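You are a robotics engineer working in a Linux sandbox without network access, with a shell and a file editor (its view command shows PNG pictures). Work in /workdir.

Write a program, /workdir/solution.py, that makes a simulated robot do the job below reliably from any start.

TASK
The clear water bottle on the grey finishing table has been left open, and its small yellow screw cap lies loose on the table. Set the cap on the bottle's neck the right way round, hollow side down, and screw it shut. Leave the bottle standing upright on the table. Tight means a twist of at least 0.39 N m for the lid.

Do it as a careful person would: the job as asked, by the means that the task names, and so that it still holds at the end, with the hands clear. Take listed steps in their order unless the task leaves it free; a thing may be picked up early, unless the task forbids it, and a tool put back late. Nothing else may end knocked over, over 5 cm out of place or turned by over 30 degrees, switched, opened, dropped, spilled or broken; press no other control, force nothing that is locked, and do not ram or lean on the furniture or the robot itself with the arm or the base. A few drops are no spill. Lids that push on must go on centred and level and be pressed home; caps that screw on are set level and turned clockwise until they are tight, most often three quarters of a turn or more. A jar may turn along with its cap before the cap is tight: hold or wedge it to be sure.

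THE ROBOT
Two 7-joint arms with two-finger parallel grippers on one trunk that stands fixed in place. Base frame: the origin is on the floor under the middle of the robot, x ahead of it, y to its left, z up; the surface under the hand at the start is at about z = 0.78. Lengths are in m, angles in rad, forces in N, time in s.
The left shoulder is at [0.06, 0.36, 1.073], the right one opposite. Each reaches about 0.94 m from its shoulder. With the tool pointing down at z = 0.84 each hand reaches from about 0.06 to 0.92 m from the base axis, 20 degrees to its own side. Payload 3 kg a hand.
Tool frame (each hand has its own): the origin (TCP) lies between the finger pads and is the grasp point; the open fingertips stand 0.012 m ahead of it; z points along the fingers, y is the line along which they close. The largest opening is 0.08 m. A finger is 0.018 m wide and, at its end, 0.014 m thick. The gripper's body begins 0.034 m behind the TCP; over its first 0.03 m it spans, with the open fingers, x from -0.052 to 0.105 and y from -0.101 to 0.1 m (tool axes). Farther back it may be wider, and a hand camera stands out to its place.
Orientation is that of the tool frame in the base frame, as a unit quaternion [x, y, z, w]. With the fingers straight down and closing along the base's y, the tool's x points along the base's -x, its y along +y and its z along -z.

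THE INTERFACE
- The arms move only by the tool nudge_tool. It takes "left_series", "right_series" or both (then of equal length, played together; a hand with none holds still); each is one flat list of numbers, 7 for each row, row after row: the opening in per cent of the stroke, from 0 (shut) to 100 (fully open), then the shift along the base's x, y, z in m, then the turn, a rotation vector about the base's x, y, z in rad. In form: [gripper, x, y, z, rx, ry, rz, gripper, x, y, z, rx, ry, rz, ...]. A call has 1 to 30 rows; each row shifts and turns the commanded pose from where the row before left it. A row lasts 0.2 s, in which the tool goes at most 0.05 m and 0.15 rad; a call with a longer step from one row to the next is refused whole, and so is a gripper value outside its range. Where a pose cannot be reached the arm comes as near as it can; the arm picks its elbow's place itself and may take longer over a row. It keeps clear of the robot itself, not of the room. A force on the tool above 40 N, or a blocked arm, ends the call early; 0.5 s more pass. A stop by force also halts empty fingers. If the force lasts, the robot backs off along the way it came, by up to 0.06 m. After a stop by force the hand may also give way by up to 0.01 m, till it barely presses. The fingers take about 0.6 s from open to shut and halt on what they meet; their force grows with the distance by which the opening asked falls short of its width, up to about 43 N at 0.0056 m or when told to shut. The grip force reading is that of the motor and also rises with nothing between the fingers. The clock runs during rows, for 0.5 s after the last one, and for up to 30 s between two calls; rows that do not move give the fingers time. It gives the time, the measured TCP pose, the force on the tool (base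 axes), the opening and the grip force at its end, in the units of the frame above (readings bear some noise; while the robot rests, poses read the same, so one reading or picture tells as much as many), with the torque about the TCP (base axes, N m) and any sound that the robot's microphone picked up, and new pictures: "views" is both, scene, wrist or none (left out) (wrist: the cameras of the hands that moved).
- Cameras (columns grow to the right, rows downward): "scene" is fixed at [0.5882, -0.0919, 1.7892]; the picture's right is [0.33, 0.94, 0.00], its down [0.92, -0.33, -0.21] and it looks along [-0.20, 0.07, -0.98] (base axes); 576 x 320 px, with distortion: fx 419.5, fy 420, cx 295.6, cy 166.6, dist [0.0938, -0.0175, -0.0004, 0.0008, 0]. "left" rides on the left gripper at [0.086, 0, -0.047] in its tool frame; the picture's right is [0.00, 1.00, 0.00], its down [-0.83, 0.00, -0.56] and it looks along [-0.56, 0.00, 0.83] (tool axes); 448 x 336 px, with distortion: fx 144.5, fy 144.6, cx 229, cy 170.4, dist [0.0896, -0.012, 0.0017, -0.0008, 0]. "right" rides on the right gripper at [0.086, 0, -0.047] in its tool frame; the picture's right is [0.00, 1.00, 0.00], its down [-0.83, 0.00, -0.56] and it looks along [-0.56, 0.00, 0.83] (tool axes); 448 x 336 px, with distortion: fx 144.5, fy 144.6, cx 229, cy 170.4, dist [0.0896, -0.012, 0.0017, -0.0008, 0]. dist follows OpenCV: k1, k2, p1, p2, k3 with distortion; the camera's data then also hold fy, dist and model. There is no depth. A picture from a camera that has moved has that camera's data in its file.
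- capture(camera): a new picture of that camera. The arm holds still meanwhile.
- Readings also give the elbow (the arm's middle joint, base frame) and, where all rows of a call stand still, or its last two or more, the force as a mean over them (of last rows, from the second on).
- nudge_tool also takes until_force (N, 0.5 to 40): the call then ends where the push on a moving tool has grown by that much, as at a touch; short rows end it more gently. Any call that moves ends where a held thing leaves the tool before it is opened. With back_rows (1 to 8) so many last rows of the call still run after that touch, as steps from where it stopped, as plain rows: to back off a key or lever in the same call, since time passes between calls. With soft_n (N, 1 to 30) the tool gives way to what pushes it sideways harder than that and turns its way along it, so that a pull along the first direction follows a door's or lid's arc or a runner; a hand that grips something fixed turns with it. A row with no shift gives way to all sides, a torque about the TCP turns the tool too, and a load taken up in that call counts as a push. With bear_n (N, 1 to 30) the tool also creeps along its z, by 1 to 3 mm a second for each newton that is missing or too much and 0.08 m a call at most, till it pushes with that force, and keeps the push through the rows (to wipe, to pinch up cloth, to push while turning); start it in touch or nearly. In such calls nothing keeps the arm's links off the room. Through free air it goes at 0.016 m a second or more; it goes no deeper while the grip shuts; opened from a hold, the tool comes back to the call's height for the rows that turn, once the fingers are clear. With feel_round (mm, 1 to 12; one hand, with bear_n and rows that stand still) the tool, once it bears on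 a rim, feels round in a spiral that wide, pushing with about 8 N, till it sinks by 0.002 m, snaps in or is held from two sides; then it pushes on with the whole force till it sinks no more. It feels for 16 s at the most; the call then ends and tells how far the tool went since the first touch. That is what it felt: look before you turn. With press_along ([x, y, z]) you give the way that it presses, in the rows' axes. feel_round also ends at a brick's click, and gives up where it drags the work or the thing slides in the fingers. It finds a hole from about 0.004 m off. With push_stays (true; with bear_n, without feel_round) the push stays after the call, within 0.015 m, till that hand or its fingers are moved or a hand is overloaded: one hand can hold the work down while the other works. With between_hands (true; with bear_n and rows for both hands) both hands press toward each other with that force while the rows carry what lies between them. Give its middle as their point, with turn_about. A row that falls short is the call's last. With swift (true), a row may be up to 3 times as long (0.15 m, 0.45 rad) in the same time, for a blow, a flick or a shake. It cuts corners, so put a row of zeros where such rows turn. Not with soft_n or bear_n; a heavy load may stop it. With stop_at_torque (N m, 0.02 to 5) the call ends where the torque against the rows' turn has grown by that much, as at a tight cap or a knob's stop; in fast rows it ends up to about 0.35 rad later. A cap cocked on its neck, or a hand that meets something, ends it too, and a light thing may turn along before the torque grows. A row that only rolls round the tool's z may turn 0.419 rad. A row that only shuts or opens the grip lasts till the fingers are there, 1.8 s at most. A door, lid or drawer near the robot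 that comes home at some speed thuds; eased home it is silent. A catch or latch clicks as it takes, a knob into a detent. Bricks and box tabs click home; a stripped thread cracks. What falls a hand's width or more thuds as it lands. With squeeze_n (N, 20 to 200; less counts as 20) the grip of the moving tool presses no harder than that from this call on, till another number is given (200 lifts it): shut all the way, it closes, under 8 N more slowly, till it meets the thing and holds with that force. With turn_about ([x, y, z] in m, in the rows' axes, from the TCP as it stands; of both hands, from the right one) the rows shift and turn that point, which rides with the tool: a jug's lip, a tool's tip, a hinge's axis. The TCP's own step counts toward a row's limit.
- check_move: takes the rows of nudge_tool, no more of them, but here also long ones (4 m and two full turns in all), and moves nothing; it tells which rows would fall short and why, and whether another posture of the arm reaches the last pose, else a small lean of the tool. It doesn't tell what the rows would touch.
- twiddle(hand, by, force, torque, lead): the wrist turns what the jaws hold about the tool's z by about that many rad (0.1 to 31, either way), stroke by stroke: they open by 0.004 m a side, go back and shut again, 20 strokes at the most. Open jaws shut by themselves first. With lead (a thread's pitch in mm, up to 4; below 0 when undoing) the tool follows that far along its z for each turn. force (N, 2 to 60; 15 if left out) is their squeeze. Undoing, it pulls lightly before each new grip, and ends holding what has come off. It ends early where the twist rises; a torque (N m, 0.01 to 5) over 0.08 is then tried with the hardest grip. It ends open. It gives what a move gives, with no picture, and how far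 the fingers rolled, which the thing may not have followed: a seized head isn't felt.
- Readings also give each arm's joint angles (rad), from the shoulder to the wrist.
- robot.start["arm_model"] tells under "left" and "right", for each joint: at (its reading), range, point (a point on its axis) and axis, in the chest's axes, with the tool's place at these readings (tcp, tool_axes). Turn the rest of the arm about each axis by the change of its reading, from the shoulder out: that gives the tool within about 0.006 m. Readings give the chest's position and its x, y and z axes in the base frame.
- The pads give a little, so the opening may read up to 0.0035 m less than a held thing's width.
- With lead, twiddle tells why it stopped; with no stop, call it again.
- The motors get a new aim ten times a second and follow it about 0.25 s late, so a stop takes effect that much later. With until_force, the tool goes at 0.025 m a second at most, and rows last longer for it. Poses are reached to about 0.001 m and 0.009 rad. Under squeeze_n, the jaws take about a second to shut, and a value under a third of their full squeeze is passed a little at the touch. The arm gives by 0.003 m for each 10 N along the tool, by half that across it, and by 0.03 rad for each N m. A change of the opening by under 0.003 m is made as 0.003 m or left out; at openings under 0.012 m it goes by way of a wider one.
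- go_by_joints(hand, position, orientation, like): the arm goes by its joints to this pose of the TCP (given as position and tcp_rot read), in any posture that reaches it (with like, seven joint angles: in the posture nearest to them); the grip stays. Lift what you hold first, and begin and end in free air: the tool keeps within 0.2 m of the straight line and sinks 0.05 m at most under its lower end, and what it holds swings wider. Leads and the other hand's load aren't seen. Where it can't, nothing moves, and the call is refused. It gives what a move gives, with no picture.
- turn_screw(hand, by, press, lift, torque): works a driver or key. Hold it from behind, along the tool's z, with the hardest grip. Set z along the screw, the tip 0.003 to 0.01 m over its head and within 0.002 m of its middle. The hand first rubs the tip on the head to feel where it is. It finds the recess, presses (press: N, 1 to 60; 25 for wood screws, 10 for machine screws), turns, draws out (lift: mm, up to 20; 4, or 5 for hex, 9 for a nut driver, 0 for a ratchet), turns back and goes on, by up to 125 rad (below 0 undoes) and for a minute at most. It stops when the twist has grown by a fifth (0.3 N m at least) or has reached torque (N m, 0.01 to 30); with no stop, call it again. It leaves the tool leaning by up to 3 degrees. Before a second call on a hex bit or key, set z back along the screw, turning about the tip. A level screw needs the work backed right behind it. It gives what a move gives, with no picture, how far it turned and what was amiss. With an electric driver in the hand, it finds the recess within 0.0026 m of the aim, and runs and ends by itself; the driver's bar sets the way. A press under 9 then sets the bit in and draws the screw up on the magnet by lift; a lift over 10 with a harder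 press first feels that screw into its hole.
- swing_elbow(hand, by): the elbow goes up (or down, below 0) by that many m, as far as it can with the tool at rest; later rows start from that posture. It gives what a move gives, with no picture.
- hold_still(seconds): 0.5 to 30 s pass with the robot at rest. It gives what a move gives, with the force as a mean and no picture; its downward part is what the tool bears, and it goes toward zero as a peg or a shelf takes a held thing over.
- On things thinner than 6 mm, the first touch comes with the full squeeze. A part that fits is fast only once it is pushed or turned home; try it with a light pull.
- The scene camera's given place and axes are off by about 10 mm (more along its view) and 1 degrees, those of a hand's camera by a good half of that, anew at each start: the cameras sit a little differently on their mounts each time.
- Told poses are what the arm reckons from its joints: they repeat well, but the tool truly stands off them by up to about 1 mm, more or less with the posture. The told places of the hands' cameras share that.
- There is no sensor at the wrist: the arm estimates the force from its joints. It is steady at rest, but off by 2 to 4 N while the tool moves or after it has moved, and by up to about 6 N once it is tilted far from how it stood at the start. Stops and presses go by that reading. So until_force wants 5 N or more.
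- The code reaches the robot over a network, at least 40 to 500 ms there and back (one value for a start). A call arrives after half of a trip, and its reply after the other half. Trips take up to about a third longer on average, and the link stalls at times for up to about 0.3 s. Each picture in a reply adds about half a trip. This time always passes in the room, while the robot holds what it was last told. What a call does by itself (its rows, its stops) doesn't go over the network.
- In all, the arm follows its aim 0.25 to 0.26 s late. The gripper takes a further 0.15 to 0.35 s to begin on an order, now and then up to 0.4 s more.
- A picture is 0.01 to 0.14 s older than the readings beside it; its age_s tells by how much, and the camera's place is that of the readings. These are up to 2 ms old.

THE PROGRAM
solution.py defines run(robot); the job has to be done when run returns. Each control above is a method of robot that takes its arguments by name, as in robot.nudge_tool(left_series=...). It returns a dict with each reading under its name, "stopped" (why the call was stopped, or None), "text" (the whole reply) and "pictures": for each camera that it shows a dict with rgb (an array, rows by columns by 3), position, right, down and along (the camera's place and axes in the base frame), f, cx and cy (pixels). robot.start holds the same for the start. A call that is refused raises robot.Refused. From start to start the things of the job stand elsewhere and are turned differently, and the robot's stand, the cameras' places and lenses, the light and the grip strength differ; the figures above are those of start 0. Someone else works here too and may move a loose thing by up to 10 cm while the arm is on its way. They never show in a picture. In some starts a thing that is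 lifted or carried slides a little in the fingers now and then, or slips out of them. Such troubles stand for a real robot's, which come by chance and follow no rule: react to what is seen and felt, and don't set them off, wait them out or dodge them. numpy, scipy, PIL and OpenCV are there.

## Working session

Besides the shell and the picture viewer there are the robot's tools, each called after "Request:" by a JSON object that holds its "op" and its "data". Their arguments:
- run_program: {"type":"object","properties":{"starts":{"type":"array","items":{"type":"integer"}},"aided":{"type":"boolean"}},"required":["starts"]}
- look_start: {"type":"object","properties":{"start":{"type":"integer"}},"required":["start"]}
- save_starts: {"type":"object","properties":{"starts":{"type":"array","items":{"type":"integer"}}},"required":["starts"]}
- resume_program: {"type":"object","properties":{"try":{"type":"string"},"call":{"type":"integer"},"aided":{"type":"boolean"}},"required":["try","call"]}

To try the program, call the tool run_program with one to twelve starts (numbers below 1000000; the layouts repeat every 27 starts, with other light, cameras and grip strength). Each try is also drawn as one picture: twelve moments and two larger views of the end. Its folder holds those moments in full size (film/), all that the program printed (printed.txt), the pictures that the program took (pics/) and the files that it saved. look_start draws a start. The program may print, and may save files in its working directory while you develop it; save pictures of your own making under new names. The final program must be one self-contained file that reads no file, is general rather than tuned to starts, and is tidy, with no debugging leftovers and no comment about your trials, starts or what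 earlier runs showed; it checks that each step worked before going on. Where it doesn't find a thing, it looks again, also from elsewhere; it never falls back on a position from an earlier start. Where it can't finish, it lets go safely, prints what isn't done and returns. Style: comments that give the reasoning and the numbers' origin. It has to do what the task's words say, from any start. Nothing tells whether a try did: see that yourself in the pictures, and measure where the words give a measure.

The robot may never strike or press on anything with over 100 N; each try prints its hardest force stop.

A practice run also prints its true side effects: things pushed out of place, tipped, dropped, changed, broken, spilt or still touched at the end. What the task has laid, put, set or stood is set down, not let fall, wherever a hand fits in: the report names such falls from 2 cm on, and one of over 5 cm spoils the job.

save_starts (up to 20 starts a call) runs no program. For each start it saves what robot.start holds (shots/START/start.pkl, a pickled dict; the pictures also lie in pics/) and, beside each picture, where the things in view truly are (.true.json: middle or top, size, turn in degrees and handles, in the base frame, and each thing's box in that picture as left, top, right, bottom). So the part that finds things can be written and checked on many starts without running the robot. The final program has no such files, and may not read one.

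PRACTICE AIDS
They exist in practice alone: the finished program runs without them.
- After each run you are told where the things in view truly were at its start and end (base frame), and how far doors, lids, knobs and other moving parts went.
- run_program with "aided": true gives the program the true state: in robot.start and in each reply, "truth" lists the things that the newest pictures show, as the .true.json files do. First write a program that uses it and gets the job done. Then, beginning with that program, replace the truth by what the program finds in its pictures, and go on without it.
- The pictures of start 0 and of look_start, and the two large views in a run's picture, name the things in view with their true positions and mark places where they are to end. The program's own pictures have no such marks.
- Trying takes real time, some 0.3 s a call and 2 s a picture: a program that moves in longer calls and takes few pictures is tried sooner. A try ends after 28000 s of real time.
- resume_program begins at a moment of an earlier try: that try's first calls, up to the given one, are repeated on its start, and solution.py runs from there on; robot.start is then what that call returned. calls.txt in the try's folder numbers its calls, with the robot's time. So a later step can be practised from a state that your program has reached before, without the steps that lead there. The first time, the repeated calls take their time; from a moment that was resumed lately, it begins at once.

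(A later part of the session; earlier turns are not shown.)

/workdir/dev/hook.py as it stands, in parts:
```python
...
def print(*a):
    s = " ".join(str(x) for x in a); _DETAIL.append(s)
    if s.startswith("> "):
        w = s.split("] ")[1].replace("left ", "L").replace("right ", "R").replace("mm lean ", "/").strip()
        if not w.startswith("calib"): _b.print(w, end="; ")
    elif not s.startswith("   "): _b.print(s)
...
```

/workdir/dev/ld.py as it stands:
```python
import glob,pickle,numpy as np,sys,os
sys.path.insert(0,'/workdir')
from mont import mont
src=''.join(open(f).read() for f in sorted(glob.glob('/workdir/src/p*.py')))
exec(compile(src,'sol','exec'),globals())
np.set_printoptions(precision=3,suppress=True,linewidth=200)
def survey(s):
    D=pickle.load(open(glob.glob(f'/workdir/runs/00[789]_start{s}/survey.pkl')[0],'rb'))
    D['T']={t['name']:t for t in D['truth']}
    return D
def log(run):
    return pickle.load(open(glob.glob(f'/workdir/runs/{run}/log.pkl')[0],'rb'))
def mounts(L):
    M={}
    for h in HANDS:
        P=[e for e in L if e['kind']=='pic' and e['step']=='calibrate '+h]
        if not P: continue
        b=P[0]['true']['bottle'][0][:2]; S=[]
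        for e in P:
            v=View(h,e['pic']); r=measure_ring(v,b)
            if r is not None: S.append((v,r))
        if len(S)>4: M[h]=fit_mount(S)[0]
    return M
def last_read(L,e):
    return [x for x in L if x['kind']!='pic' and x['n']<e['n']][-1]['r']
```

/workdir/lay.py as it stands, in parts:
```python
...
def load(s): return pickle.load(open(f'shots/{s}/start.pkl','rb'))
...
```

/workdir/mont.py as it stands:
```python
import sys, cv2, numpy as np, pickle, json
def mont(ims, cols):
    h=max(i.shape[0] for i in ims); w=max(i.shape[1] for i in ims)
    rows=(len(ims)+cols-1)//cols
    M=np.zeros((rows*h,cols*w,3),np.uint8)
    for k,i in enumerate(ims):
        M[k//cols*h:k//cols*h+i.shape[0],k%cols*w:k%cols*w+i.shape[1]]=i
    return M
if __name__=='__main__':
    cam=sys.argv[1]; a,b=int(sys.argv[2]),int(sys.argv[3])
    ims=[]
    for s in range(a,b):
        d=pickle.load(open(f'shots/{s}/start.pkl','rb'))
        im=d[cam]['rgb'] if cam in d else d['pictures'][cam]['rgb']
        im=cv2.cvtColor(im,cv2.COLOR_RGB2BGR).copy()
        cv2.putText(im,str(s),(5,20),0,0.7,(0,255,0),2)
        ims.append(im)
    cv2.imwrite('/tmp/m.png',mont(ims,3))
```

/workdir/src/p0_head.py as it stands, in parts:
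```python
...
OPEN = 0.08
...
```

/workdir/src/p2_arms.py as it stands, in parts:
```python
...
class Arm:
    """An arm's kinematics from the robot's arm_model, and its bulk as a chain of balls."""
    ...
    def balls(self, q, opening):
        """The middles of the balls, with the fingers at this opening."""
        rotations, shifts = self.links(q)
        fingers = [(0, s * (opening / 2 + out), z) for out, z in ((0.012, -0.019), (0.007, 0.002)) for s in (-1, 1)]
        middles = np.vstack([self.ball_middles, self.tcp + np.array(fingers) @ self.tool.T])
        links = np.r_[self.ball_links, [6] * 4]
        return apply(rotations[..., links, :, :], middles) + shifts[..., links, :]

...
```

```bash
cd /workdir && ls runs/036_start199 runs/036_start199/film; cat runs/036_start199/printed.txt | head -60; grep -n -i "block" runs/036_start199/calls.txt runs/036_start199/detail.txt | cut -c1-400; cat dev/hook.py dev/tj.py
```

```text
runs/036_start199:
calls.txt
detail.txt
film
film.png
log.pkl
pics
printed.txt
solution.py

runs/036_start199/film:
00_0s.png
01_22s.png
02_57s.png
03_85s.png
04_126s.png
05_157s.png
06_217s.png
07_273s.png
08_375s.png
09_447s.png
10_564s.png
11_626s.png
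survey; pick_cap L45/35; Trouble: what was held has left the fingers.
survey; Trouble: the left arm was stopped: stopped (left hand): the arm was blocked (forearm on something outside); the commanded pose is now the measured one.
survey; saw cap None 1.03175 true (array([0.433, 0.186, 0.665]), 101)
Trouble: the cap is nowhere to be seen.
survey; saw cap None 1.03175 true (array([0.433, 0.186, 0.665]), 101)
Trouble: the cap is nowhere to be seen.
survey; Trouble: the left arm was stopped: stopped (left hand): the arm was blocked (forearm on something outside); the commanded pose is now the measured one.
survey; saw cap None 1.03175 true (array([0.433, 0.186, 0.665]), 101)
Trouble: the cap is nowhere to be seen.
survey; saw cap None 1.03175 true (array([0.433, 0.186, 0.665]), 101)
Trouble: the cap is nowhere to be seen.
Not done: the cap is not on the bottle.
end: {'cap': ([0.433, 0.186, 0.665], 101)} []
runs/036_start199/detail.txt:18:   ## call 110 go_by_joints stopped: stopped (left hand): the arm was blocked (forearm on something outside); the commanded pose is now the measured one
runs/036_start199/detail.txt:19:Trouble: the left arm was stopped: stopped (left hand): the arm was blocked (forearm on something outside); the commanded pose is now the measured one.
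runs/036_start199/detail.txt:27:   ## call 227 go_by_joints stopped: stopped (left hand): the arm was blocked (forearm on something outside); the commanded pose is now the measured one
runs/036_start199/detail.txt:28:Trouble: the left arm was stopped: stopped (left hand): the arm was blocked (forearm on something outside); the commanded pose is now the measured one.


# ---- dev hook (not part of the solution) ----
import pickle, traceback, time as _time
np.set_printoptions(precision=4, suppress=True, linewidth=200)
import builtins as _b
_DETAIL = []
def print(*a):
    s = " ".join(str(x) for x in a); _DETAIL.append(s)
    if s.startswith("> "):
        w = s.split("] ")[1].replace("left ", "L").replace("right ", "R").replace("mm lean ", "/").strip()
        if not w.startswith("calib"): _b.print(w, end="; ")
    elif not s.startswith("   "): _b.print(s)
_LOG = []; _TRUE = {}; _NAMES = {"water bottle": "bottle", "drink flask": "flask", "lid": "cap"}
def _note(r, tag):
    for t in r.get("truth", []) or []:
        n = _NAMES.get(t["name"])
        if n:
            c = np.array(t["centre"])
            if n in _TRUE and np.linalg.norm(c - _TRUE[n][0]) > 0.012 and not (n == "cap" and c[2] > 0.795 and _JOB[0].held):
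                print(f"   ## {n} {_TRUE[n][0]} -> {c} tilt {t['tilt']} at {tag}")
            _TRUE[n] = (c, t["tilt"], t["yaw"])
class _Spy:
    def __init__(s, robot): s._r = robot; s.start = robot.start; s.Refused = robot.Refused; s.n = 0; s.t = 0; _note(robot.start, "start")
    def __getattr__(s, name):
        def f(**k):
            r = getattr(s._r, name)(**k); s.n += 1; s.t = r.get("time", s.t)
            _note(r, f"call {s.n} t={s.t}")
            if r.get("stopped") and "until_force" not in k and "stop_at_torque" not in k: print(f"   ## call {s.n} {name} stopped: {r['stopped']}")
            for l in r.get("text", "").split("\n"):
                if "sound" in l or "hear" in l: print(f"   ## call {s.n} {l}")
            if name == "capture": _LOG.append(dict(kind="pic", n=s.n, cam=k["camera"], pic=r["pictures"][k["camera"]], true=dict(_TRUE), step=_STEP[0]))
            else: _LOG.append(dict(kind=name, n=s.n, args=k, r={a: b for a, b in r.items() if a != "pictures"}, step=_STEP[0]))
            return r
        return f
_STEP = [""]; _SPY = [None]
def _wrap_step(cls, name):
    g = getattr(cls, name)
    def f(self, *a, **k):
        d = " ".join(f"{x.hand} {x.clearance * 1e3:.0f}mm lean {np.degrees(lean_of(x.axes)):.0f}" if isinstance(x, Path) else str(x) for x in a)
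        _STEP[0] = name + " " + d
        print(f"> [{_SPY[0].n} t={_SPY[0].t:.0f}] {name} {d}")
        return g(self, *a, **k)
    setattr(cls, name, f)
for _n in ("survey", "calibrate", "carry", "pick_cap", "seat_cap", "lay_cap", "turn_over", "topple_cap", "screw"): _wrap_step(Job, _n)
_touch = Body.touch_down
def _touch_down(self, hand, depth, *f):
    r = _touch(self, hand, depth, *f); p, a = self.pose(hand); extra = ""
    if _STEP[0].startswith("pick"): extra = f"model {(p[2] - grip_above_cap(lean_of(a)) - CAP_H / 2) * 1e3:.1f}"
    if _STEP[0].startswith("seat") and _TRUE and depth < .02:
        extra = f"cap-bottle {np.round((_TRUE['cap'][0] - _TRUE['bottle'][0])[:2] * 1e3, 1)} z {_TRUE['cap'][0][2]} tilt {_TRUE['cap'][1]} in hand {np.round(a.T @ (_TRUE['cap'][0] - p) * 1e3, 1)}"
    print(f"   touch #{_SPY[0].n} {r} {p} {extra}"); return r
Body.touch_down = _touch_down
_fo = fit_outline
def fit_outline(view, *a, **k):
    view.fit = _fo(view, *a, **k); return view.fit
_tighten = Job.tighten
def _tg(self, hand):
    n = len(_LOG); r = _tighten(self, hand)
    t = np.array([(e["r"][hand + "_wrist_torque"][2] - e["r"][OTHER[hand] + "_wrist_torque"][2]) / 2 for e in _LOG[n:]])
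    print("   twists", np.round(t[4:] - t[:4].mean(), 2)); print("   stroke", round(np.degrees(self.turned)), len(t) - 4, round((t[-3:].mean() - t[:4].mean()), 2), r); return r
Job.tighten = _tg
_mhc = measure_held_cap
def measure_held_cap(view, tcp, axes, middle, lean):
    r = _mhc(view, tcp, axes, middle, lean)
    print(f"   held #{_SPY[0].n} prior {np.round(middle * 1e3, 1)} fit {np.round(view.fit.values * [1e3, 1e3, 1e3, 57.3, 1e3], 1)} s{view.fit.support:.2f}", f"true {np.round(turn([0, lean, 0]) @ (axes.T @ (_TRUE['cap'][0] - tcp) - middle) * 1e3, 1)} tilt {_TRUE['cap'][1]}" if "cap" in _TRUE else ""); return r

def _wrap_measure(name, thing):
    g = globals()[name]
    def f(view, *a, **k):
        view.fit = None; r = g(view, *a, **k)
        if r is None or not _STEP[0].startswith("calib"):
            err = "" if r is None or thing not in _TRUE else f"err {np.round((r - _TRUE[thing][0][:2]) * 1e3, 1)}mm"
            print(f"   {name} #{_SPY[0].n} {r} {err} {view.fit and (round(float(view.fit.values[2]) * 1e3, 1), round(float(view.fit.support), 2))}")
        return r
    globals()[name] = f
_wrap_measure("measure_ring", "bottle"); _wrap_measure("measure_cap", "cap"); _wrap_measure("measure_flask", "flask")
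_glance = Job.glance
def _gl(self, hand, **kw):
    print("   glance", {k: np.round(v, 3) for k, v in self.room.things.items()} if not self.just_surveyed else "-"); return _glance(self, hand, **kw)
Job.glance = _gl
_fit_mount = fit_mount
def fit_mount(s):
    r = _fit_mount(s); print(f"   mount n={len(s)} {np.round(r[0] * 1e3, 1)} miss {r[2]:.2f}px", np.round((r[1] - _TRUE["bottle"][0][:2]) * 1e3, 1) if "bottle" in _TRUE else ""); return r
_survey = Job.survey
def _sv(self):
    _survey(self)
    if self.surveys > 1: print("saw cap", self.room.things.get("cap"), self.room.under_cap, "true", _TRUE.get("cap", ())[:2])
Job.survey = _sv
_init = Job.__init__; _JOB = [None]
def _ji(self, robot): _JOB[0] = self; _init(self, robot)
Job.__init__ = _ji
_run = run
def run(robot):
    _SPY[0] = _Spy(robot)
    try: _run(_SPY[0])
    except Exception: print(traceback.format_exc()[-260:])
    print("end:", {n: (t[0].tolist(), t[1]) for n, t in _TRUE.items() if n == "cap"}, [d.strip() for d in _DETAIL if "stroke" in d][-2:])
    open("detail.txt", "w").write("\n".join(_DETAIL) + "\n")
    pickle.dump(dict(log=_LOG, start=robot.start), open("log.pkl", "wb"))
from ld import *
run,a,b=sys.argv[1],int(sys.argv[2]),int(sys.argv[3]); h=sys.argv[4]
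D=log(run); arm=Arm(h,D['start'])
for e in D['log']:
    if a<=e['n']<=b and e['kind']!='pic':
        r=e['r']; q=np.array(r[h+'_joint angles']); A=e['args']
        if A.get('hand',h)!=h or (e['kind']=='nudge_tool' and h+'_series' not in A): continue
        extra=''
        if 'like' in A: extra='like-q %s'%np.round(np.array(A['like'])-q,2)
        else: extra='sum %s'%np.round(np.reshape(A[h+'_series'],(-1,7)).sum(0)[1:],3)
        t=[l for l in r['text'].split('\n') if 'short' in l or 'reach' in l or 'limit' in l]
        print(e['n'],e['kind'][:5],np.array(r[h+'_position']),np.round(q,2),'slack %.2f'%arm.slack(q),extra,t)
print(arm.low,arm.high)
```

View /workdir/runs/036_start199/film.png

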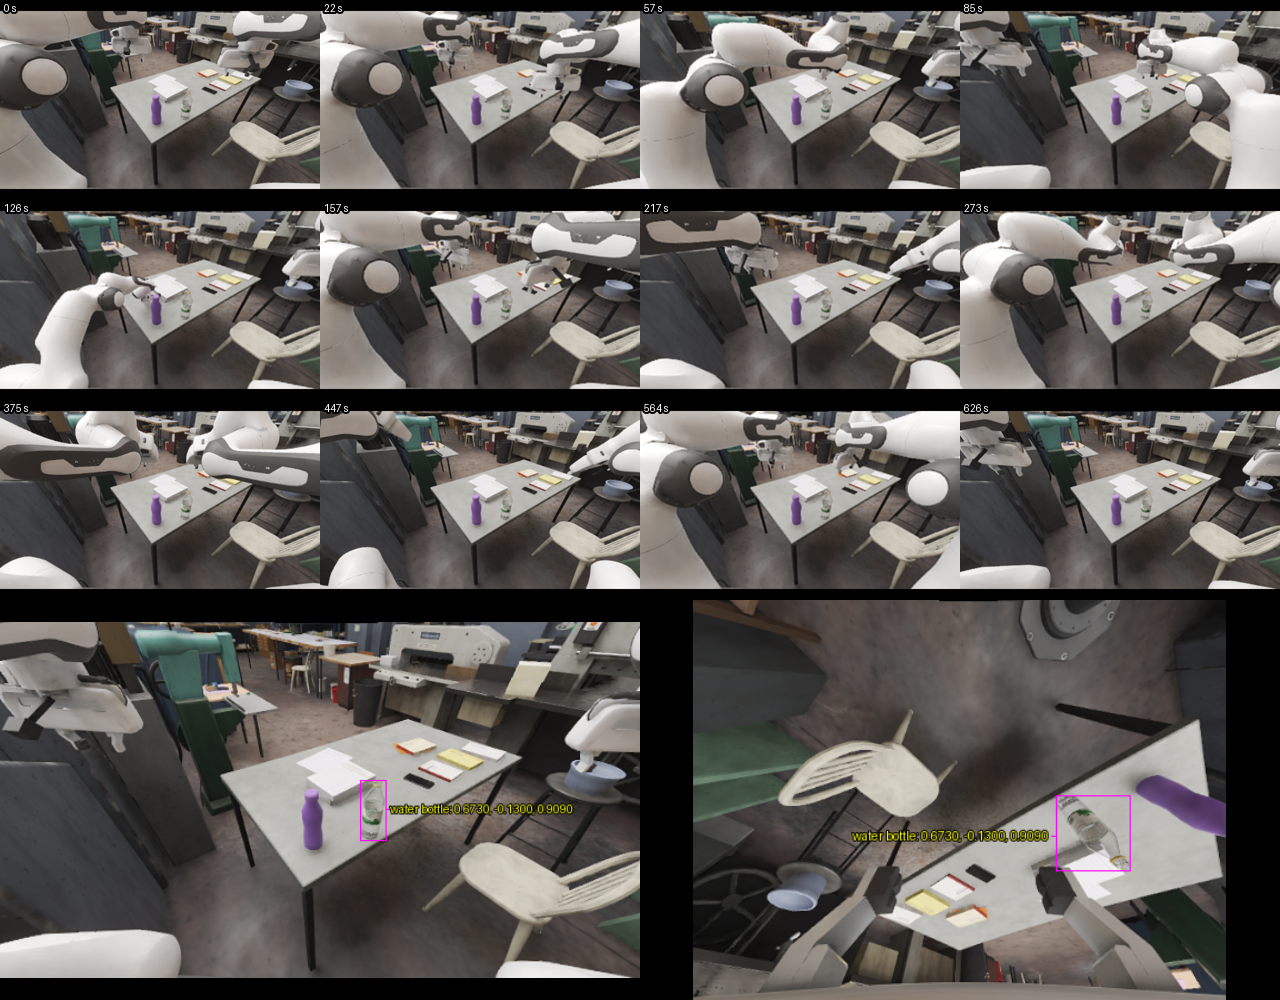

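```bash
cd /workdir/dev && OMP_NUM_THREADS=1 python tj.py 036_start199 70 115 left; cat ../runs/036_start199/detail.txt | cut -c1-250; cat t25.py ld.py
```

```text
70 nudge [0.789 0.13  0.795] [0.09 1.05 0.17 1.23 0.62 0.89 1.28] slack 0.68 sum [0. 0. 0. 0. 0. 0.] []
71 nudge [0.791 0.127 0.802] [0.09 1.04 0.16 1.23 0.61 0.9  1.31] slack 0.68 sum [ 0.001 -0.001  0.008 -0.001  0.007  0.01 ] []
72 nudge [0.789 0.129 0.814] [0.1  1.   0.16 1.25 0.61 0.9  1.32] slack 0.70 sum [-0.001  0.001  0.012  0.01  -0.002  0.   ] []
73 nudge [0.787 0.155 0.85 ] [0.05 0.92 0.16 1.32 0.62 0.94 1.3 ] slack 0.77 sum [-0.002  0.026  0.036 -0.011 -0.002 -0.001] []
74 nudge [0.787 0.155 0.851] [0.05 0.91 0.16 1.32 0.62 0.94 1.3 ] slack 0.77 sum [ 0.001  0.     0.261  0.005  0.002 -0.008] []
75 nudge [0.787 0.155 0.851] [0.05 0.91 0.16 1.32 0.62 0.94 1.3 ] slack 0.77 sum [0. 0. 0. 0. 0. 0.] []
76 nudge [0.787 0.155 0.851] [0.05 0.91 0.16 1.32 0.62 0.94 1.3 ] slack 0.77 sum [0. 0. 0. 0. 0. 0.] []
77 go_by [0.692 0.231 0.974] [0.09 0.51 0.01 1.6  0.37 1.27 0.96] slack 1.05 like-q [ 0.    0.   -0.   -0.01  0.    0.01 -0.  ] []
78 go_by [0.572 0.319 1.092] [ 0.03  0.01 -0.02  1.98  0.19  1.38  0.52] slack 1.06 like-q [-0.08 -0.    0.08 -0.   -0.    0.    0.  ] []
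79 go_by [0.502 0.418 1.191] [-0.04 -0.3  -0.1   2.06  0.04  1.48  0.12] slack 0.97 like-q [ 0.02  0.   -0.01 -0.   -0.    0.    0.01] []
80 go_by [0.4  0.5  1.26] [-0.08 -0.6  -0.22  2.14 -0.12  1.58 -0.26] slack 0.89 like-q [ 0.01  0.   -0.   -0.   -0.01  0.    0.01] []
84 go_by [0.42 0.21 1.22] [ 0.3  -0.53  0.07  2.21  0.04  1.47 -0.14] slack 0.83 like-q [ 0.01 -0.   -0.01  0.   -0.   -0.    0.  ] []
86 go_by [0.541 0.202 1.231] [ 0.27 -0.17  0.04  1.85  0.03  1.46 -0.2 ] slack 1.18 like-q [ 0.01 -0.   -0.01  0.   -0.01 -0.   -0.  ] []
87 go_by [0.66  0.21  1.199] [ 0.23  0.19  0.01  1.5   0.    1.46 -0.26] slack 0.95 like-q [ 0.03 -0.   -0.03 -0.    0.    0.   -0.  ] []
98 go_by [0.687 0.202 1.179] [ 0.1   0.22  0.17  1.53 -0.04  1.31 -0.87] slack 0.98 like-q [-0.03 -0.    0.03  0.   -0.01 -0.    0.01] []
99 go_by [0.711 0.195 1.167] [-0.04  0.24  0.33  1.57 -0.08  1.15 -1.47] slack 1.02 like-q [-0.03  0.01  0.04 -0.   -0.01  0.    0.01] []
100 go_by [0.732 0.186 1.163] [-0.22  0.28  0.53  1.6  -0.13  1.   -2.07] slack 1.05 like-q [-0.01  0.    0.01 -0.   -0.   -0.    0.  ] []
101 go_by [0.749 0.177 1.173] [-0.41  0.31  0.74  1.64 -0.18  0.84 -2.67] slack 0.98 like-q [-0.01  0.    0.01 -0.   -0.    0.01  0.01] []
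102 go_by [0.76 0.17 1.2 ] [-0.6   0.34  0.97  1.67 -0.23  0.69 -3.26] slack 0.39 like-q [-0.  0.  0. -0. -0.  0.  0.] []
108 go_by [0.675 0.204 1.315] [ 0.04 -0.11  0.26  1.83 -0.42  0.79 -3.26] slack 0.39 like-q [-0.02  0.    0.02 -0.    0.    0.01 -0.  ] []
109 go_by [0.571 0.362 1.427] [ 0.65 -0.57 -0.42  1.98 -0.61  0.91 -3.26] slack 0.39 like-q [ 0. -0. -0.  0. -0.  0.  0.] []
110 go_by [0.572 0.439 1.366] [ 0.88 -0.74 -0.74  2.06 -0.64  0.93 -3.3 ] slack 0.35 like-q [ 0.38 -0.29 -0.37  0.07 -0.16  0.1   0.04] []
112 go_by [0.545 0.4   1.362] [ 0.75 -0.7  -0.58  2.09 -0.51  1.01 -2.62] slack 0.95 like-q [ 0.02 -0.   -0.01 -0.   -0.01  0.01  0.01] []
113 go_by [0.521 0.358 1.347] [ 0.62 -0.66 -0.42  2.11 -0.38  1.09 -1.94] slack 0.92 like-q [ 0.02 -0.01 -0.01 -0.   -0.01  0.01  0.01] []
114 go_by [0.498 0.317 1.322] [ 0.5  -0.63 -0.27  2.14 -0.26  1.18 -1.26] slack 0.89 like-q [ 0.02 -0.   -0.01 -0.   -0.01  0.    0.01] []
115 go_by [0.473 0.278 1.29 ] [ 0.39 -0.6  -0.12  2.17 -0.14  1.27 -0.57] slack 0.87 like-q [ 0.01  0.   -0.01 -0.   -0.01  0.    0.01] []
[-2.862 -1.728 -2.862  0.105 -2.862 -0.576 -3.648] [2.862 1.728 2.862 3.037 2.862 3.124 2.077]
> [0 t=0] survey 
> [12 t=16] calibrate left 36mm lean 20
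   mount n=8 [ -4.6   2.2 -11.6   0.1   5.9   8.1] miss 0.32px [-0.6  0. ]
> [35 t=57] calibrate right 45mm lean 0
   mount n=8 [-1.8 -3.2 -5.1 -0.1  4.8 -5.1] miss 0.21px [-0.7  0.6]
> [56 t=98] pick_cap left 45mm lean 35
   glance {'bottle': array([ 0.672, -0.129]), 'cap': array([0.787, 0.13 ]), 'flask': array([0.594, 0.094])}
   measure_ring #63 None  None
   measure_ring #63 None  None
   measure_flask #63 [0.5962 0.0945] err [-0.8 -0.5]mm (3.4, 0.94)
   measure_cap #65 [0.7898 0.1286] err [-0.2 -0.4]mm (0.4, 1.0)
   touch #69 True [0.7895 0.1293 0.7948] model 781.0
   ## call 74 nudge_tool stopped: stopped in row 1 (left hand): the held thing left the tool; the commanded pose is now the measured one
Trouble: what was held has left the fingers.
   ## cap [0.688 0.251 0.796] -> [0.433 0.186 0.665] tilt 101 at call 75 t=137.2
   ## call 76 heard: thud, thud
> [80 t=147] survey 
   ## call 110 go_by_joints stopped: stopped (left hand): the arm was blocked (forearm on something outside); the commanded pose is now the measured one
Trouble: the left arm was stopped: stopped (left hand): the arm was blocked (forearm on something outside); the commanded pose is now the measured one.
> [110 t=206] survey 
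saw cap None 1.03175 true (array([0.433, 0.186, 0.665]), 101)
Trouble: the cap is nowhere to be seen.
> [153 t=291] survey 
saw cap None 1.03175 true (array([0.433, 0.186, 0.665]), 101)
Trouble: the cap is nowhere to be seen.
> [191 t=369] survey 
   ## call 227 go_by_joints stopped: stopped (left hand): the arm was blocked (forearm on something outside); the commanded pose is now the measured one
Trouble: the left arm was stopped: stopped (left hand): the arm was blocked (forearm on something outside); the commanded pose is now the measured one.
> [227 t=446] survey 
saw cap None 1.03175 true (array([0.433, 0.186, 0.665]), 101)
Trouble: the cap is nowhere to be seen.
> [270 t=528] survey 
saw cap None 1.03175 true (array([0.433, 0.186, 0.665]), 101)
Trouble: the cap is nowhere to be seen.
Not done: the cap is not on the bottle.
end: {'cap': ([0.433, 0.186, 0.665], 101)} []
from ld import *
run,a,b,h=sys.argv[1],int(sys.argv[2]),int(sys.argv[3]),sys.argv[4]
for e in log(run)['log']:
    if a<=e['n']<=b and e['kind']!='pic':
        r=e['r']; A=e['args']
        t=[(t['name'][:4],np.array(t['centre']).tolist(),t['tilt'],t['yaw']) for t in r.get('truth',[]) if t['name'] in('lid','statement stack')]
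        ax=Rotation.from_quat(r[h+'_tcp_rot']).as_matrix()
        print(e['n'],r['time'],e['kind'][:5],np.array(r[h+'_position']),'z',ax[:,2],'x',ax[:,0],r[h+'_width'],np.round(r[h+'_force']),t,(r['stopped'] or '')[:30])
import glob,pickle,numpy as np,sys,os
sys.path.insert(0,'/workdir')
from mont import mont
src=''.join(open(f).read() for f in sorted(glob.glob('/workdir/src/p*.py')))
exec(compile(src,'sol','exec'),globals())
np.set_printoptions(precision=3,suppress=True,linewidth=200)
def survey(s):
    D=pickle.load(open(glob.glob(f'/workdir/runs/00[789]_start{s}/survey.pkl')[0],'rb'))
    D['T']={t['name']:t for t in D['truth']}
    return D
def log(run):
    return pickle.load(open(glob.glob(f'/workdir/runs/{run}/log.pkl')[0],'rb'))
def mounts(L):
    M={}
    for h in HANDS:
        P=[e for e in L if e['kind']=='pic' and e['step']=='calibrate '+h]
        if not P: continue
        b=P[0]['true']['bottle'][0][:2]; S=[]
        for e in P:
            v=View(h,e['pic']); r=measure_ring(v,b)
            if r is not None: S.append((v,r))
        if len(S)>4: M[h]=fit_mount(S)[0]
    return M
def last_read(L,e):
    return [x for x in L if x['kind']!='pic' and x['n']<e['n']][-1]['r']
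```

```bash
cd /workdir/dev && export OMP_NUM_THREADS=1; python t25.py 036_start199 66 76 left | cut -c1-330; grep -n "call\|touch\|pick" ../runs/036_start201/detail.txt | head -12 | cut -c1-200
cat > t50.py <<'E'
from ld import *
D=log('036_start199'); arm=Arm('left',D['start'])
for e in D['log']:
    if e['n'] in (109,110,226,227):
        q=np.array(e['r']['left_joint angles']); print(e['n'],e['r']['left_elbow'],e['r']['left_force']); print(np.c_[arm.balls(q,OPEN),arm.radii][:10])
E
python t50.py
```

```text
66 123.1 nudge [0.79  0.129 0.814] z [-0.025 -0.567 -0.823] x [-0.034 -0.823  0.567] 0.0561 [-1.  2. -1.] [('lid', [0.79, 0.129, 0.786], 0, -140.0), ('stat', [1.02, -0.004, 0.825], 0, -136.0), ('stat', [1.02, -0.004, 0.795], 0, -140.0)] 
67 124.6 nudge [0.79  0.128 0.803] z [-0.024 -0.575 -0.818] x [-0.034 -0.817  0.576] 0.0561 [-2.  1. -1.] [('lid', [0.79, 0.129, 0.786], 0, -140.0), ('stat', [1.02, -0.004, 0.795], 0, -140.0), ('stat', [1.02, -0.004, 0.825], 0, -136.0)] 
68 125.7 nudge [0.79  0.129 0.801] z [-0.027 -0.575 -0.818] x [-0.042 -0.817  0.576] 0.0561 [-0.  0. -0.] [('lid', [0.79, 0.129, 0.786], 0, -140.0), ('stat', [1.02, -0.004, 0.795], 0, -140.0), ('stat', [1.02, -0.004, 0.825], 0, -136.0)] 
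69 128.7 nudge [0.789 0.129 0.795] z [-0.029 -0.575 -0.818] x [-0.041 -0.817  0.576] 0.0561 [-2.  0. -1.] [('lid', [0.79, 0.129, 0.786], 0, -140.0), ('stat', [1.02, -0.004, 0.795], 0, -140.0), ('stat', [1.02, -0.004, 0.825], 0, -136.0)] stopped in row 10 (left hand):
70 131.1 nudge [0.789 0.13  0.795] z [-0.023 -0.574 -0.818] x [-0.046 -0.817  0.574] 0.0308 [-2.  0. -2.] [('lid', [0.79, 0.129, 0.787], 0, -140.0), ('stat', [1.02, -0.004, 0.795], 0, -140.0), ('stat', [1.02, -0.004, 0.825], 0, -136.0)] 
71 132.4 nudge [0.791 0.127 0.802] z [-0.027 -0.575 -0.818] x [-0.033 -0.817  0.576] 0.0308 [-1.  2. -1.] [('lid', [0.791, 0.127, 0.793], 0, -139.0), ('stat', [1.02, -0.004, 0.795], 0, -140.0), ('stat', [1.02, -0.004, 0.825], 0, -136.0)] 
72 133.5 nudge [0.789 0.129 0.814] z [-0.027 -0.568 -0.823] x [-0.033 -0.822  0.568] 0.0308 [-1. -0. -0.] [('lid', [0.789, 0.129, 0.806], 1, -139.0), ('stat', [1.02, -0.004, 0.825], 0, -136.0), ('stat', [1.02, -0.004, 0.795], 0, -140.0)] 
73 135.0 nudge [0.787 0.155 0.85 ] z [-0.022 -0.577 -0.817] x [-0.033 -0.816  0.577] 0.031 [-1.  0. -3.] [('lid', [0.787, 0.155, 0.839], 10, -141.0), ('stat', [1.02, -0.004, 0.825], 0, -136.0), ('stat', [1.02, -0.004, 0.795], 0, -140.0)] 
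74 135.8 nudge [0.787 0.155 0.851] z [-0.021 -0.575 -0.818] x [-0.032 -0.817  0.576] 0.0187 [-1.  1. -2.] [('lid', [0.688, 0.251, 0.796], 90, 21.0), ('stat', [1.02, -0.004, 0.825], 0, -136.0), ('stat', [1.02, -0.004, 0.795], 0, -140.0)] stopped in row 1 (left hand): 
75 137.2 nudge [0.787 0.155 0.851] z [-0.021 -0.575 -0.818] x [-0.032 -0.817  0.576] 0.0 [-1.  1. -2.] [('stat', [1.02, -0.004, 0.825], 0, -136.0), ('stat', [1.02, -0.004, 0.795], 0, -140.0), ('lid', [0.433, 0.186, 0.665], 101, -32.0)] 
76 139.2 nudge [0.787 0.155 0.851] z [-0.021 -0.575 -0.818] x [-0.032 -0.817  0.576] 0.0561 [-1.  1. -2.] [('stat', [1.02, -0.004, 0.825], 0, -136.0), ('stat', [1.02, -0.004, 0.795], 0, -140.0)] 
8:   ## bottle [ 0.855 -0.043  0.909] -> [ 0.855 -0.042  0.938] tilt 0 at call 74 t=134.2
9:   ## bottle [ 0.855 -0.042  0.938] -> [ 0.82  -0.043  0.939] tilt 0 at call 75 t=135.6
10:   ## bottle [ 0.82  -0.043  0.939] -> [ 0.82  -0.043  0.909] tilt 0 at call 76 t=142.0
11:   touch #76 True [ 0.8206 -0.0433  1.0296] 
13:> [79 t=145] pick_cap left 37mm lean 42
19:   touch #94 True [0.7939 0.3114 0.7948] model 781.2
20:   ## call 99 nudge_tool stopped: stopped in row 8 (left hand): the held thing left the tool; the commanded pose is now the measured one
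21:   ## call 99 heard: thud
23:   ## call 100 heard: thud, thud
109 [-0.0049, 0.4519, 1.3799] [-0.4, -0.1, 1.8]
[[ 0.006  0.401  1.179  0.07 ]
 [-0.035  0.432  1.259  0.07 ]
 [-0.076  0.463  1.339  0.07 ]
 [-0.018  0.405  1.391  0.062]
 [ 0.009  0.498  1.368  0.062]
 [-0.009  0.472  1.459  0.062]
 [ 0.052  0.456  1.467  0.06 ]
 [ 0.11   0.44   1.474  0.058]
 [ 0.154  0.41   1.472  0.052]
 [ 0.194  0.361  1.463  0.042]]
110 [-0.0031, 0.5249, 1.348] [0.7, 2.0, 2.5]
[[ 0.006  0.426  1.166  0.07 ]
 [-0.034  0.475  1.236  0.07 ]
 [-0.075  0.525  1.306  0.07 ]
 [-0.016  0.482  1.37   0.062]
 [ 0.009  0.568  1.325  0.062]
 [-0.001  0.563  1.421  0.062]
 [ 0.06   0.548  1.427  0.06 ]
 [ 0.118  0.533  1.433  0.058]
 [ 0.162  0.502  1.434  0.052]
 [ 0.202  0.452  1.432  0.042]]
226 [-0.0059, 0.451, 1.38] [0.9, -0.2, 0.9]
[[ 0.005  0.401  1.179  0.07 ]
 [-0.036  0.432  1.259  0.07 ]
 [-0.077  0.462  1.339  0.07 ]
 [-0.02   0.404  1.39   0.062]
 [ 0.008  0.498  1.369  0.062]
 [-0.011  0.471  1.459  0.062]
 [ 0.05   0.455  1.467  0.06 ]
 [ 0.108  0.44   1.475  0.058]
 [ 0.152  0.409  1.474  0.052]
 [ 0.192  0.36   1.465  0.042]]
227 [-0.005, 0.526, 1.3459] [0.4, 0.3, 1.1]
[[ 0.005  0.427  1.165  0.07 ]
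 [-0.035  0.477  1.235  0.07 ]
 [-0.076  0.527  1.304  0.07 ]
 [-0.019  0.484  1.369  0.062]
 [ 0.008  0.569  1.323  0.062]
 [-0.004  0.565  1.419  0.062]
 [ 0.058  0.549  1.426  0.06 ]
 [ 0.116  0.535  1.433  0.058]
 [ 0.159  0.503  1.435  0.052]
 [ 0.199  0.453  1.433  0.042]]
```

```bash
cd /workdir && ls runs/036_start199/pics | head -50; cat pm.py; python - <<'E'
import json
L=json.load(open('layouts.json')); print(type(L)); 
for k,v in (L.items() if isinstance(L,dict) else enumerate(L)): print(k,v)
E
echo $((199%27))
```

```text
000_left.json
000_left.png
000_right.json
000_right.png
000_scene.json
000_scene.png
001_scene.json
001_scene.png
004_left.json
004_left.png
007_right.json
007_right.png
010_right.json
010_right.png
014_left.json
014_left.png
026_left.json
026_left.png
029_left.json
029_left.png
031_left.json
031_left.png
034_left.json
034_left.png
036_left.json
036_left.png
039_left.json
039_left.png
041_left.json
041_left.png
044_left.json
044_left.png
053_right.json
053_right.png
056_right.json
056_right.png
058_right.json
058_right.png
061_right.json
061_right.png
063_right.json
063_right.png
066_right.json
066_right.png
068_right.json
068_right.png
071_right.json
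071_right.png
080_left.json
080_left.png
import sys,glob,cv2
from mont import mont
d=sys.argv[1]; pat=sys.argv[2] if len(sys.argv)>2 else '*'; cols=int(sys.argv[3]) if len(sys.argv)>3 else 4; sc=float(sys.argv[4]) if len(sys.argv)>4 else 1
ims=[]
for f in sorted(sum([glob.glob(f'{d}/pics/{p}.png') for p in pat.split(',')],[])):
    im=cv2.resize(cv2.imread(f),None,fx=sc,fy=sc,interpolation=cv2.INTER_CUBIC); cv2.putText(im,f.split('/')[-1][:-4],(5,15),0,0.5,(0,255,0),1); ims.append(im)
cv2.imwrite('/tmp/m.png',mont(ims,cols))
<class 'dict'>
0 {'b': [0.592, -0.098], 'f': [0.317, -0.127], 'c': [0.4433589053428579, 0.036427995291245074]}
1 {'b': [0.683, -0.132], 'f': [0.605, -0.058], 'c': [0.7256094402744624, 0.1447157380357605]}
2 {'b': [0.706, -0.144], 'f': [0.559, 0.011], 'c': [0.8215013629887575, 0.05842155675893676]}
3 {'b': [0.674, -0.098], 'f': [0.553, 0.122], 'c': [0.7280288165842485, 0.18793814576846296]}
4 {'b': [0.741, 0.046], 'f': [0.503, -0.071], 'c': [0.43529729727615035, 0.16097423224055935]}
5 {'b': [0.573, 0.003], 'f': [0.422, -0.055], 'c': [0.4585076424316518, 0.11369562935230229]}
6 {'b': [0.864, 0.055], 'f': [0.542, 0.326], 'c': [0.6793146007055604, 0.5091277018631717]}
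7 {'b': [0.633, -0.305], 'f': [0.683, 0.042], 'c': [0.8457178112109823, -0.045338218355894695]}
8 {'b': [0.582, 0.002], 'f': [0.668, 0.146], 'c': [0.8380419169367387, 0.09275386555299296]}
9 {'b': [0.707, -0.202], 'f': [0.688, 0.044], 'c': [0.8498491635872594, 0.06564816356044201]}
10 {'b': [0.673, -0.13], 'f': [0.597, 0.095], 'c': [0.7827220426326937, 0.12592136076057883]}
11 {'b': [0.839, -0.155], 'f': [0.468, -0.202], 'c': [0.4344339857627394, 0.06771553655807575]}
12 {'b': [0.855, -0.043], 'f': [0.639, 0.233], 'c': [0.8016182095630986, 0.3100749480429329]}
13 {'b': [0.69, 0.187], 'f': [0.475, 0.456], 'c': [0.5764546714389807, 0.5777905926866961]}
14 {'b': [0.761, -0.095], 'f': [0.559, 0.133], 'c': [0.7124075563732006, 0.2020227552901119]}
15 {'b': [0.787, -0.191], 'f': [0.614, -0.257], 'c': [0.4824208736707791, -0.1031967638893456]}
16 {'b': [0.601, -0.101], 'f': [0.664, 0.127], 'c': [0.8025070740150213, -0.03445738857907488]}
17 {'b': [0.819, -0.171], 'f': [0.713, 0.012], 'c': [0.7157834793034423, 0.2311058136168956]}
18 {'b': [0.763, 0.017], 'f': [0.334, -0.054], 'c': [0.4400005361260459, 0.11235849110295892]}
19 {'b': [0.605, -0.158], 'f': [nan, nan], 'c': [0.4356104670616938, 0.0842586306697886]}
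20 {'b': [0.425, 0.01], 'f': [0.309, -0.064], 'c': [0.41693384280384693, 0.10638057597747799]}
21 {'b': [0.763, -0.091], 'f': [0.354, -0.09], 'c': [0.42401820472956736, 0.06379697463407219]}
22 {'b': [0.728, -0.167], 'f': [0.637, -0.012], 'c': [0.8615494697965815, 0.04371100646043305]}
23 {'b': [0.777, -0.125], 'f': [0.443, -0.205], 'c': [0.46545613972724276, -0.032073557807702435]}
24 {'b': [0.718, -0.093], 'f': [0.658, 0.185], 'c': [0.8291661379467513, 0.08545185525609213]}
25 {'b': [0.567, -0.288], 'f': [0.62, 0.025], 'c': [0.8316865992990787, 0.07881213784166564]}
26 {'b': [0.662, -0.199], 'f': [0.404, -0.098], 'c': [0.4207363956835767, 0.06804346756362008]}
10
```

```bash
cd /workdir && python pm.py runs/036_start199 '000_*,004_*,007_*,014_*' 3 1.3
```

```text
(no output)
```

View /tmp/m.png

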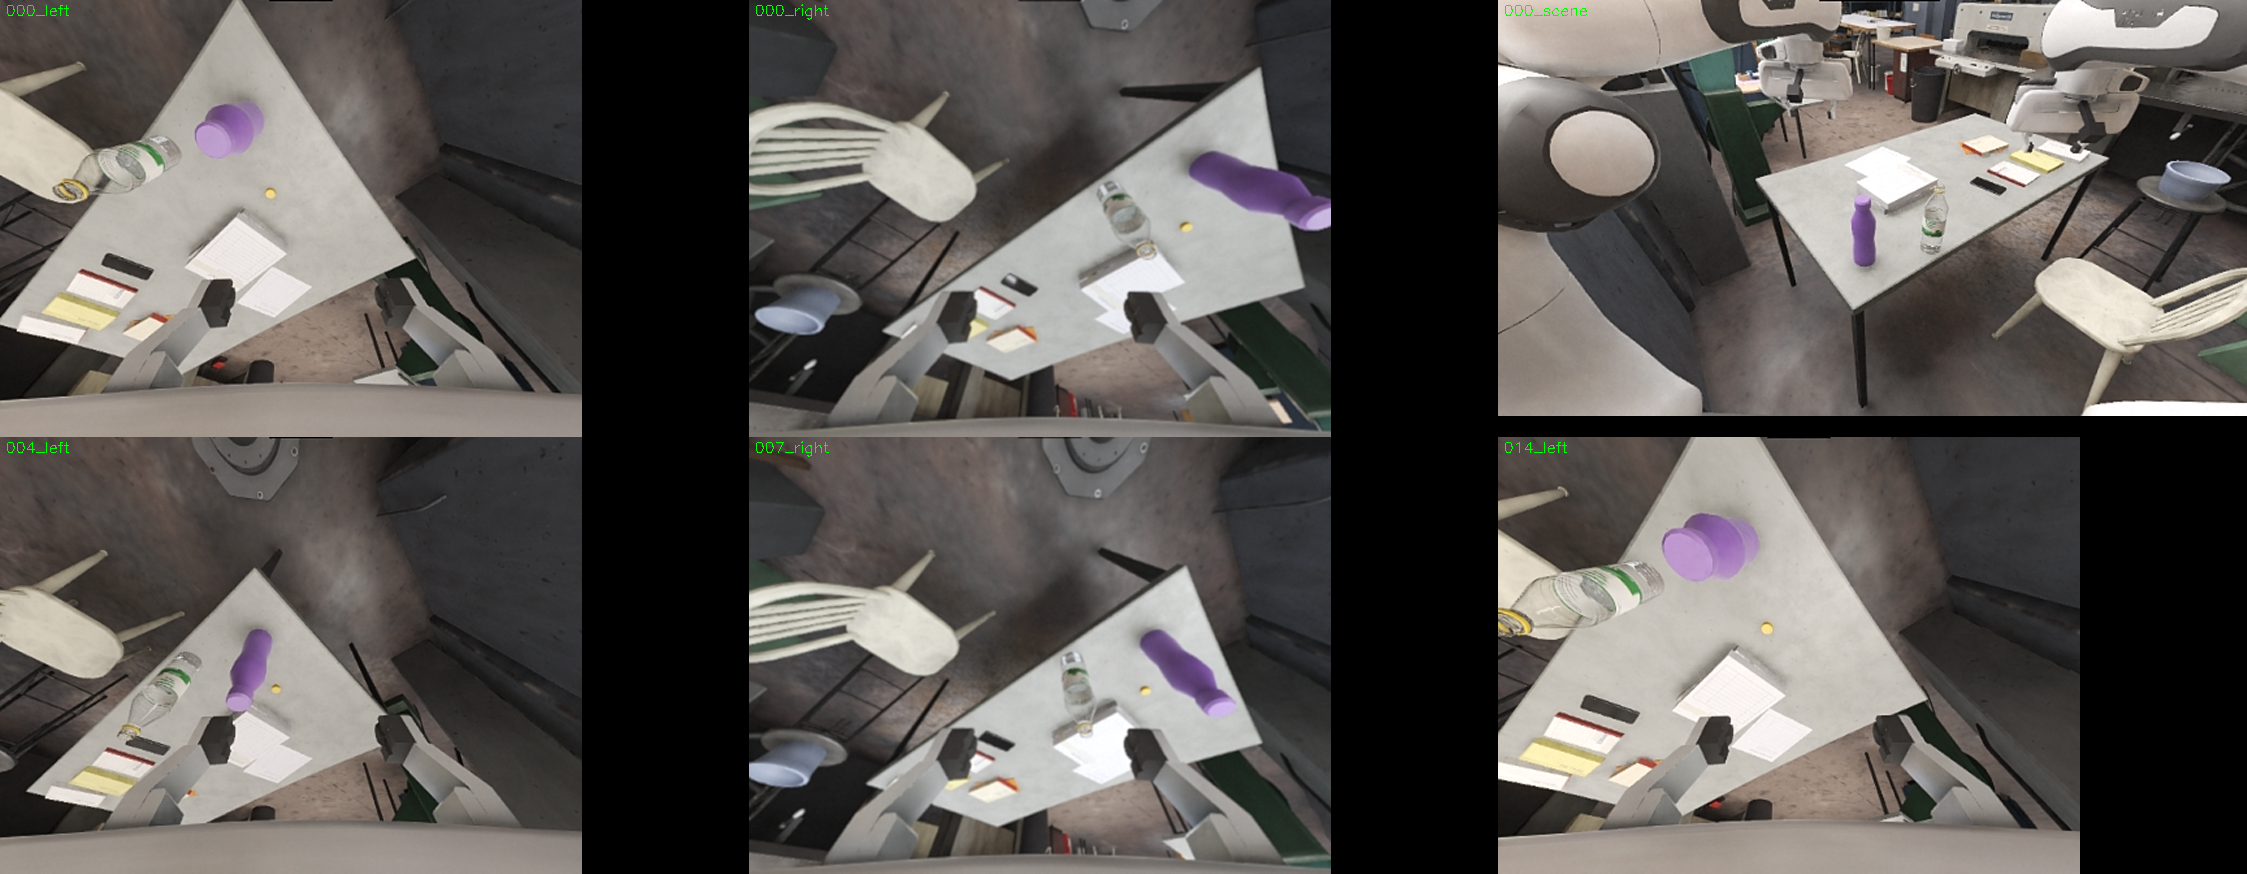

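```bash
cd /workdir && cat src/p1a_eyes.py | sed -n 1,120p; python - <<'E'
import json,glob
for f in sorted(glob.glob('shots/10/pics/*.true.json')):
    d=json.load(open(f)); print(f); 
    for t in (d if isinstance(d,list) else d.get('things',d)): print('  ',t)
E
```

```text
# ---------------------------------------------------------------------------------------------------------------------
# Seeing: where things are, to about a centimetre

Found = collections.namedtuple("Found", "xy score")


class View:
    """A picture with its camera's geometry and the colour measures that pick the things out."""

    def __init__(self, camera, picture):
        self.camera = camera
        self.told_place = np.array(picture["position"], float)
        self.told_axes = Rotation.from_matrix(np.array([picture[k] for k in ("right", "down", "along")]).T).as_matrix()
        self.focal = np.array([picture["f"], picture.get("fy", picture["f"])], float)
        self.middle = np.array([picture["cx"], picture["cy"]], float)
        self.dist = np.array(picture.get("dist", np.zeros(5)), float)
        self.finger_row = int(self.middle[1] + 0.33 * self.focal[1])  # below it, a hand camera sees its own fingers
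        self.correct(np.zeros(6))
        rgb = np.asarray(picture["rgb"], np.float32)[..., :3]
        self.size = np.array(rgb.shape[1::-1])
        self.glare = rgb.min(2) > 249
        # The bright, nearly grey pixels are mostly table: they give the camera's colour cast.
        top = rgb.max(2)
        grey = (top - rgb.min(2) < 0.25 * top) & (top >= np.percentile(top, 60)) & (top < 250)
        cast = np.median(rgb[grey], axis=0) if grey.any() else np.ones(3, np.float32)
        self.rgb = rgb * (cast.mean() / cast)
        r, g, b = np.moveaxis(self.rgb, 2, 0)
        self.yellow = np.minimum(r, g) - b
        # Colours are judged as shares of the brightness; the 15 keeps the grain in dark parts from counting.
        self.level = self.rgb.max(2) + 15
        self.purple = (np.minimum(r, b) - g > 0.08 * self.level) & (b - g > 0.2 * self.level)
        self.violet = 100 * (b - g) / self.level

    def correct(self, mount):
        """Apply the camera's offset on its mount: a shift and a rotation vector in its own axes."""
        self.place = self.told_place + self.told_axes @ mount[:3]
        self.axes = self.told_axes @ turn(mount[3:])

    def project(self, points):
        """The pixels of points, by OpenCV's lens model; points behind the camera land far outside the picture."""
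        c = (points - self.place) @ self.axes
        depth = np.maximum(c[..., 2], 1e-3)
        x, y = c[..., 0] / depth, c[..., 1] / depth
        r2 = np.minimum(x * x + y * y, 5.0)  # beyond the picture's corners the polynomial would fold back
        k1, k2, p1, p2, k3 = self.dist
        radial = 1 + r2 * (k1 + r2 * (k2 + r2 * k3))
        u = x * radial + 2 * p1 * x * y + p2 * (r2 + 2 * x * x)
        v = y * radial + 2 * p2 * x * y + p1 * (r2 + 2 * y * y)
        uv = np.stack([u, v], -1) * self.focal + self.middle
        return np.where(c[..., 2:] > 1e-3, uv, -1e4)

    def on_plane(self, uv, z):
        """Where a pixel's ray comes down to the height z."""
        matrix = np.array([[self.focal[0], 0, self.middle[0]], [0, self.focal[1], self.middle[1]], [0, 0, 1]])
        x, y = cv2.undistortPoints(np.array(uv, float).reshape(1, 1, 2), matrix, self.dist).ravel()
        ray = self.axes @ [x, y, 1]
        return self.place + ray * (z - self.place[2]) / min(ray[2], -1e-6)

    def shows(self, uv, border=0):
        return np.all((uv >= border) & (uv <= self.size - 1 - border), axis=-1)

    @staticmethod
    def sample(image, uv):
        """The image's values at fractional pixels, 0 outside it."""
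        uv = np.clip(uv, -1e4, 1e4).astype(np.float32)
        flat = uv if uv.ndim == 3 else uv.reshape(1, -1, 2)
        return cv2.remap(image.astype(np.float32), flat, None, cv2.INTER_LINEAR).reshape(uv.shape[:-1])

    def grid_pixels(self, z, step=1):
        """The pixels of the ground plan's cells, lifted to the height z."""
        x, y = np.meshgrid(GRID_X[::step], GRID_Y[::step], indexing="ij")
        return self.project(np.stack([x, y, np.full_like(x, z)], -1))


def circle(centre, radius, count=48, axis=UP):
    a = unit(np.cross(axis, [1.0, 0, 0] if abs(axis[0]) < 0.9 else [0, 1.0, 0]))
    angle = np.arange(count)[:, None] * 2 * np.pi / count
    return centre + radius * (np.cos(angle) * a + np.sin(angle) * np.cross(axis, a))


def rims(middle, axis=UP, grown=0):
    """Points on both rims of a cap; their hull in a picture is its outline."""
    return np.vstack([circle(middle + s * (CAP_H / 2 + grown) * axis, CAP_R + grown, 120, axis) for s in (-1, 1)])


def band(inner, outer, cell=CELL):
    """A filter kernel that averages between two radii."""
    n = int(np.ceil(outer / cell))
    r = cell * np.hypot(*np.mgrid[-n:n + 1, -n:n + 1])
    kernel = ((r >= inner) & (r <= outer)).astype(np.float32)
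    return kernel / kernel.sum()


def peaks(score, least, count=4, step=1):
    """The highest places of a score on the ground plan, at least 4 cm apart, as (xy, score)."""
    score, found = score.copy(), []
    while len(found) < count and score.max() > least:
        i, j = np.unravel_index(score.argmax(), score.shape)
        found.append((np.array([GRID_X[i * step], GRID_Y[j * step]]), float(score[i, j])))
        n = int(0.04 / (CELL * step))
        score[max(i - n, 0):i + n + 1, max(j - n, 0):j + n + 1] = -np.inf
    return found


def pooled(views, spot):
    """The place on which the findings of spot(view) agree best.

    A look-alike at another height lands somewhere else in each view and gathers little. Cameras that are not yet
    calibrated agree to about 15 mm. The scene camera counts less: it is far away and is never calibrated.
    """
    findings = [(xy, score * (0.3 if view.camera == "scene" else 1)) for view in views for xy, score in spot(view)]
    best = Found(None, 0)
    for here, _ in findings:
        places, scores = (np.array(a) for a in zip(*(f for f in findings if np.linalg.norm(f[0] - here) < 0.03)))
        middle = np.average(places, axis=0, weights=scores ** 2)
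        score = np.sum(scores / (1 + np.sum((places - middle) ** 2, 1) / 0.015 ** 2))
        best = max(best, Found(middle, score), key=lambda found: found.score)
    return best
shots/10/pics/000_left.true.json
   {'name': 'water bottle', 'centre': [0.673, -0.13, 0.909], 'size': [0.075, 0.075, 0.258], 'yaw': -120.0, 'tilt': 0, 'foot_top_z': [0.78, 1.038], 'box': [-13, 93, 135, 164]}
   {'name': 'drink flask', 'centre': [0.597, 0.095, 0.906], 'size': [0.076, 0.076, 0.252], 'yaw': -140.0, 'tilt': 0, 'foot_top_z': [0.78, 1.032], 'box': [141, 61, 211, 121]}
   {'name': 'lid', 'centre': [0.79, 0.129, 0.786], 'size': [0.032, 0.032, 0.013], 'yaw': -140.0, 'tilt': 0, 'foot_top_z': [0.78, 0.793], 'box': [209, 147, 219, 156]}
shots/10/pics/000_right.true.json
   {'name': 'water bottle', 'centre': [0.673, -0.13, 0.909], 'size': [0.075, 0.075, 0.258], 'yaw': -120.0, 'tilt': 0, 'foot_top_z': [0.78, 1.038], 'box': [238, 141, 270, 206]}
   {'name': 'drink flask', 'centre': [0.597, 0.095, 0.906], 'size': [0.076, 0.076, 0.252], 'yaw': -140.0, 'tilt': 0, 'foot_top_z': [0.78, 1.032], 'box': [308, 115, 408, 182]}
   {'name': 'lid', 'centre': [0.79, 0.129, 0.786], 'size': [0.032, 0.032, 0.013], 'yaw': -140.0, 'tilt': 0, 'foot_top_z': [0.78, 0.793], 'box': [306, 174, 316, 181]}
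shots/10/pics/000_scene.true.json
   {'name': 'water bottle', 'centre': [0.673, -0.13, 0.909], 'size': [0.075, 0.075, 0.258], 'yaw': -120.0, 'tilt': 0, 'foot_top_z': [0.78, 1.038], 'box': [308, 151, 324, 199]}
   {'name': 'drink flask', 'centre': [0.597, 0.095, 0.906], 'size': [0.076, 0.076, 0.252], 'yaw': -140.0, 'tilt': 0, 'foot_top_z': [0.78, 1.032], 'box': [260, 163, 279, 211]}
   {'name': 'lid', 'centre': [0.79, 0.129, 0.786], 'size': [0.032, 0.032, 0.013], 'yaw': -140.0, 'tilt': 0, 'foot_top_z': [0.78, 0.793]}
```

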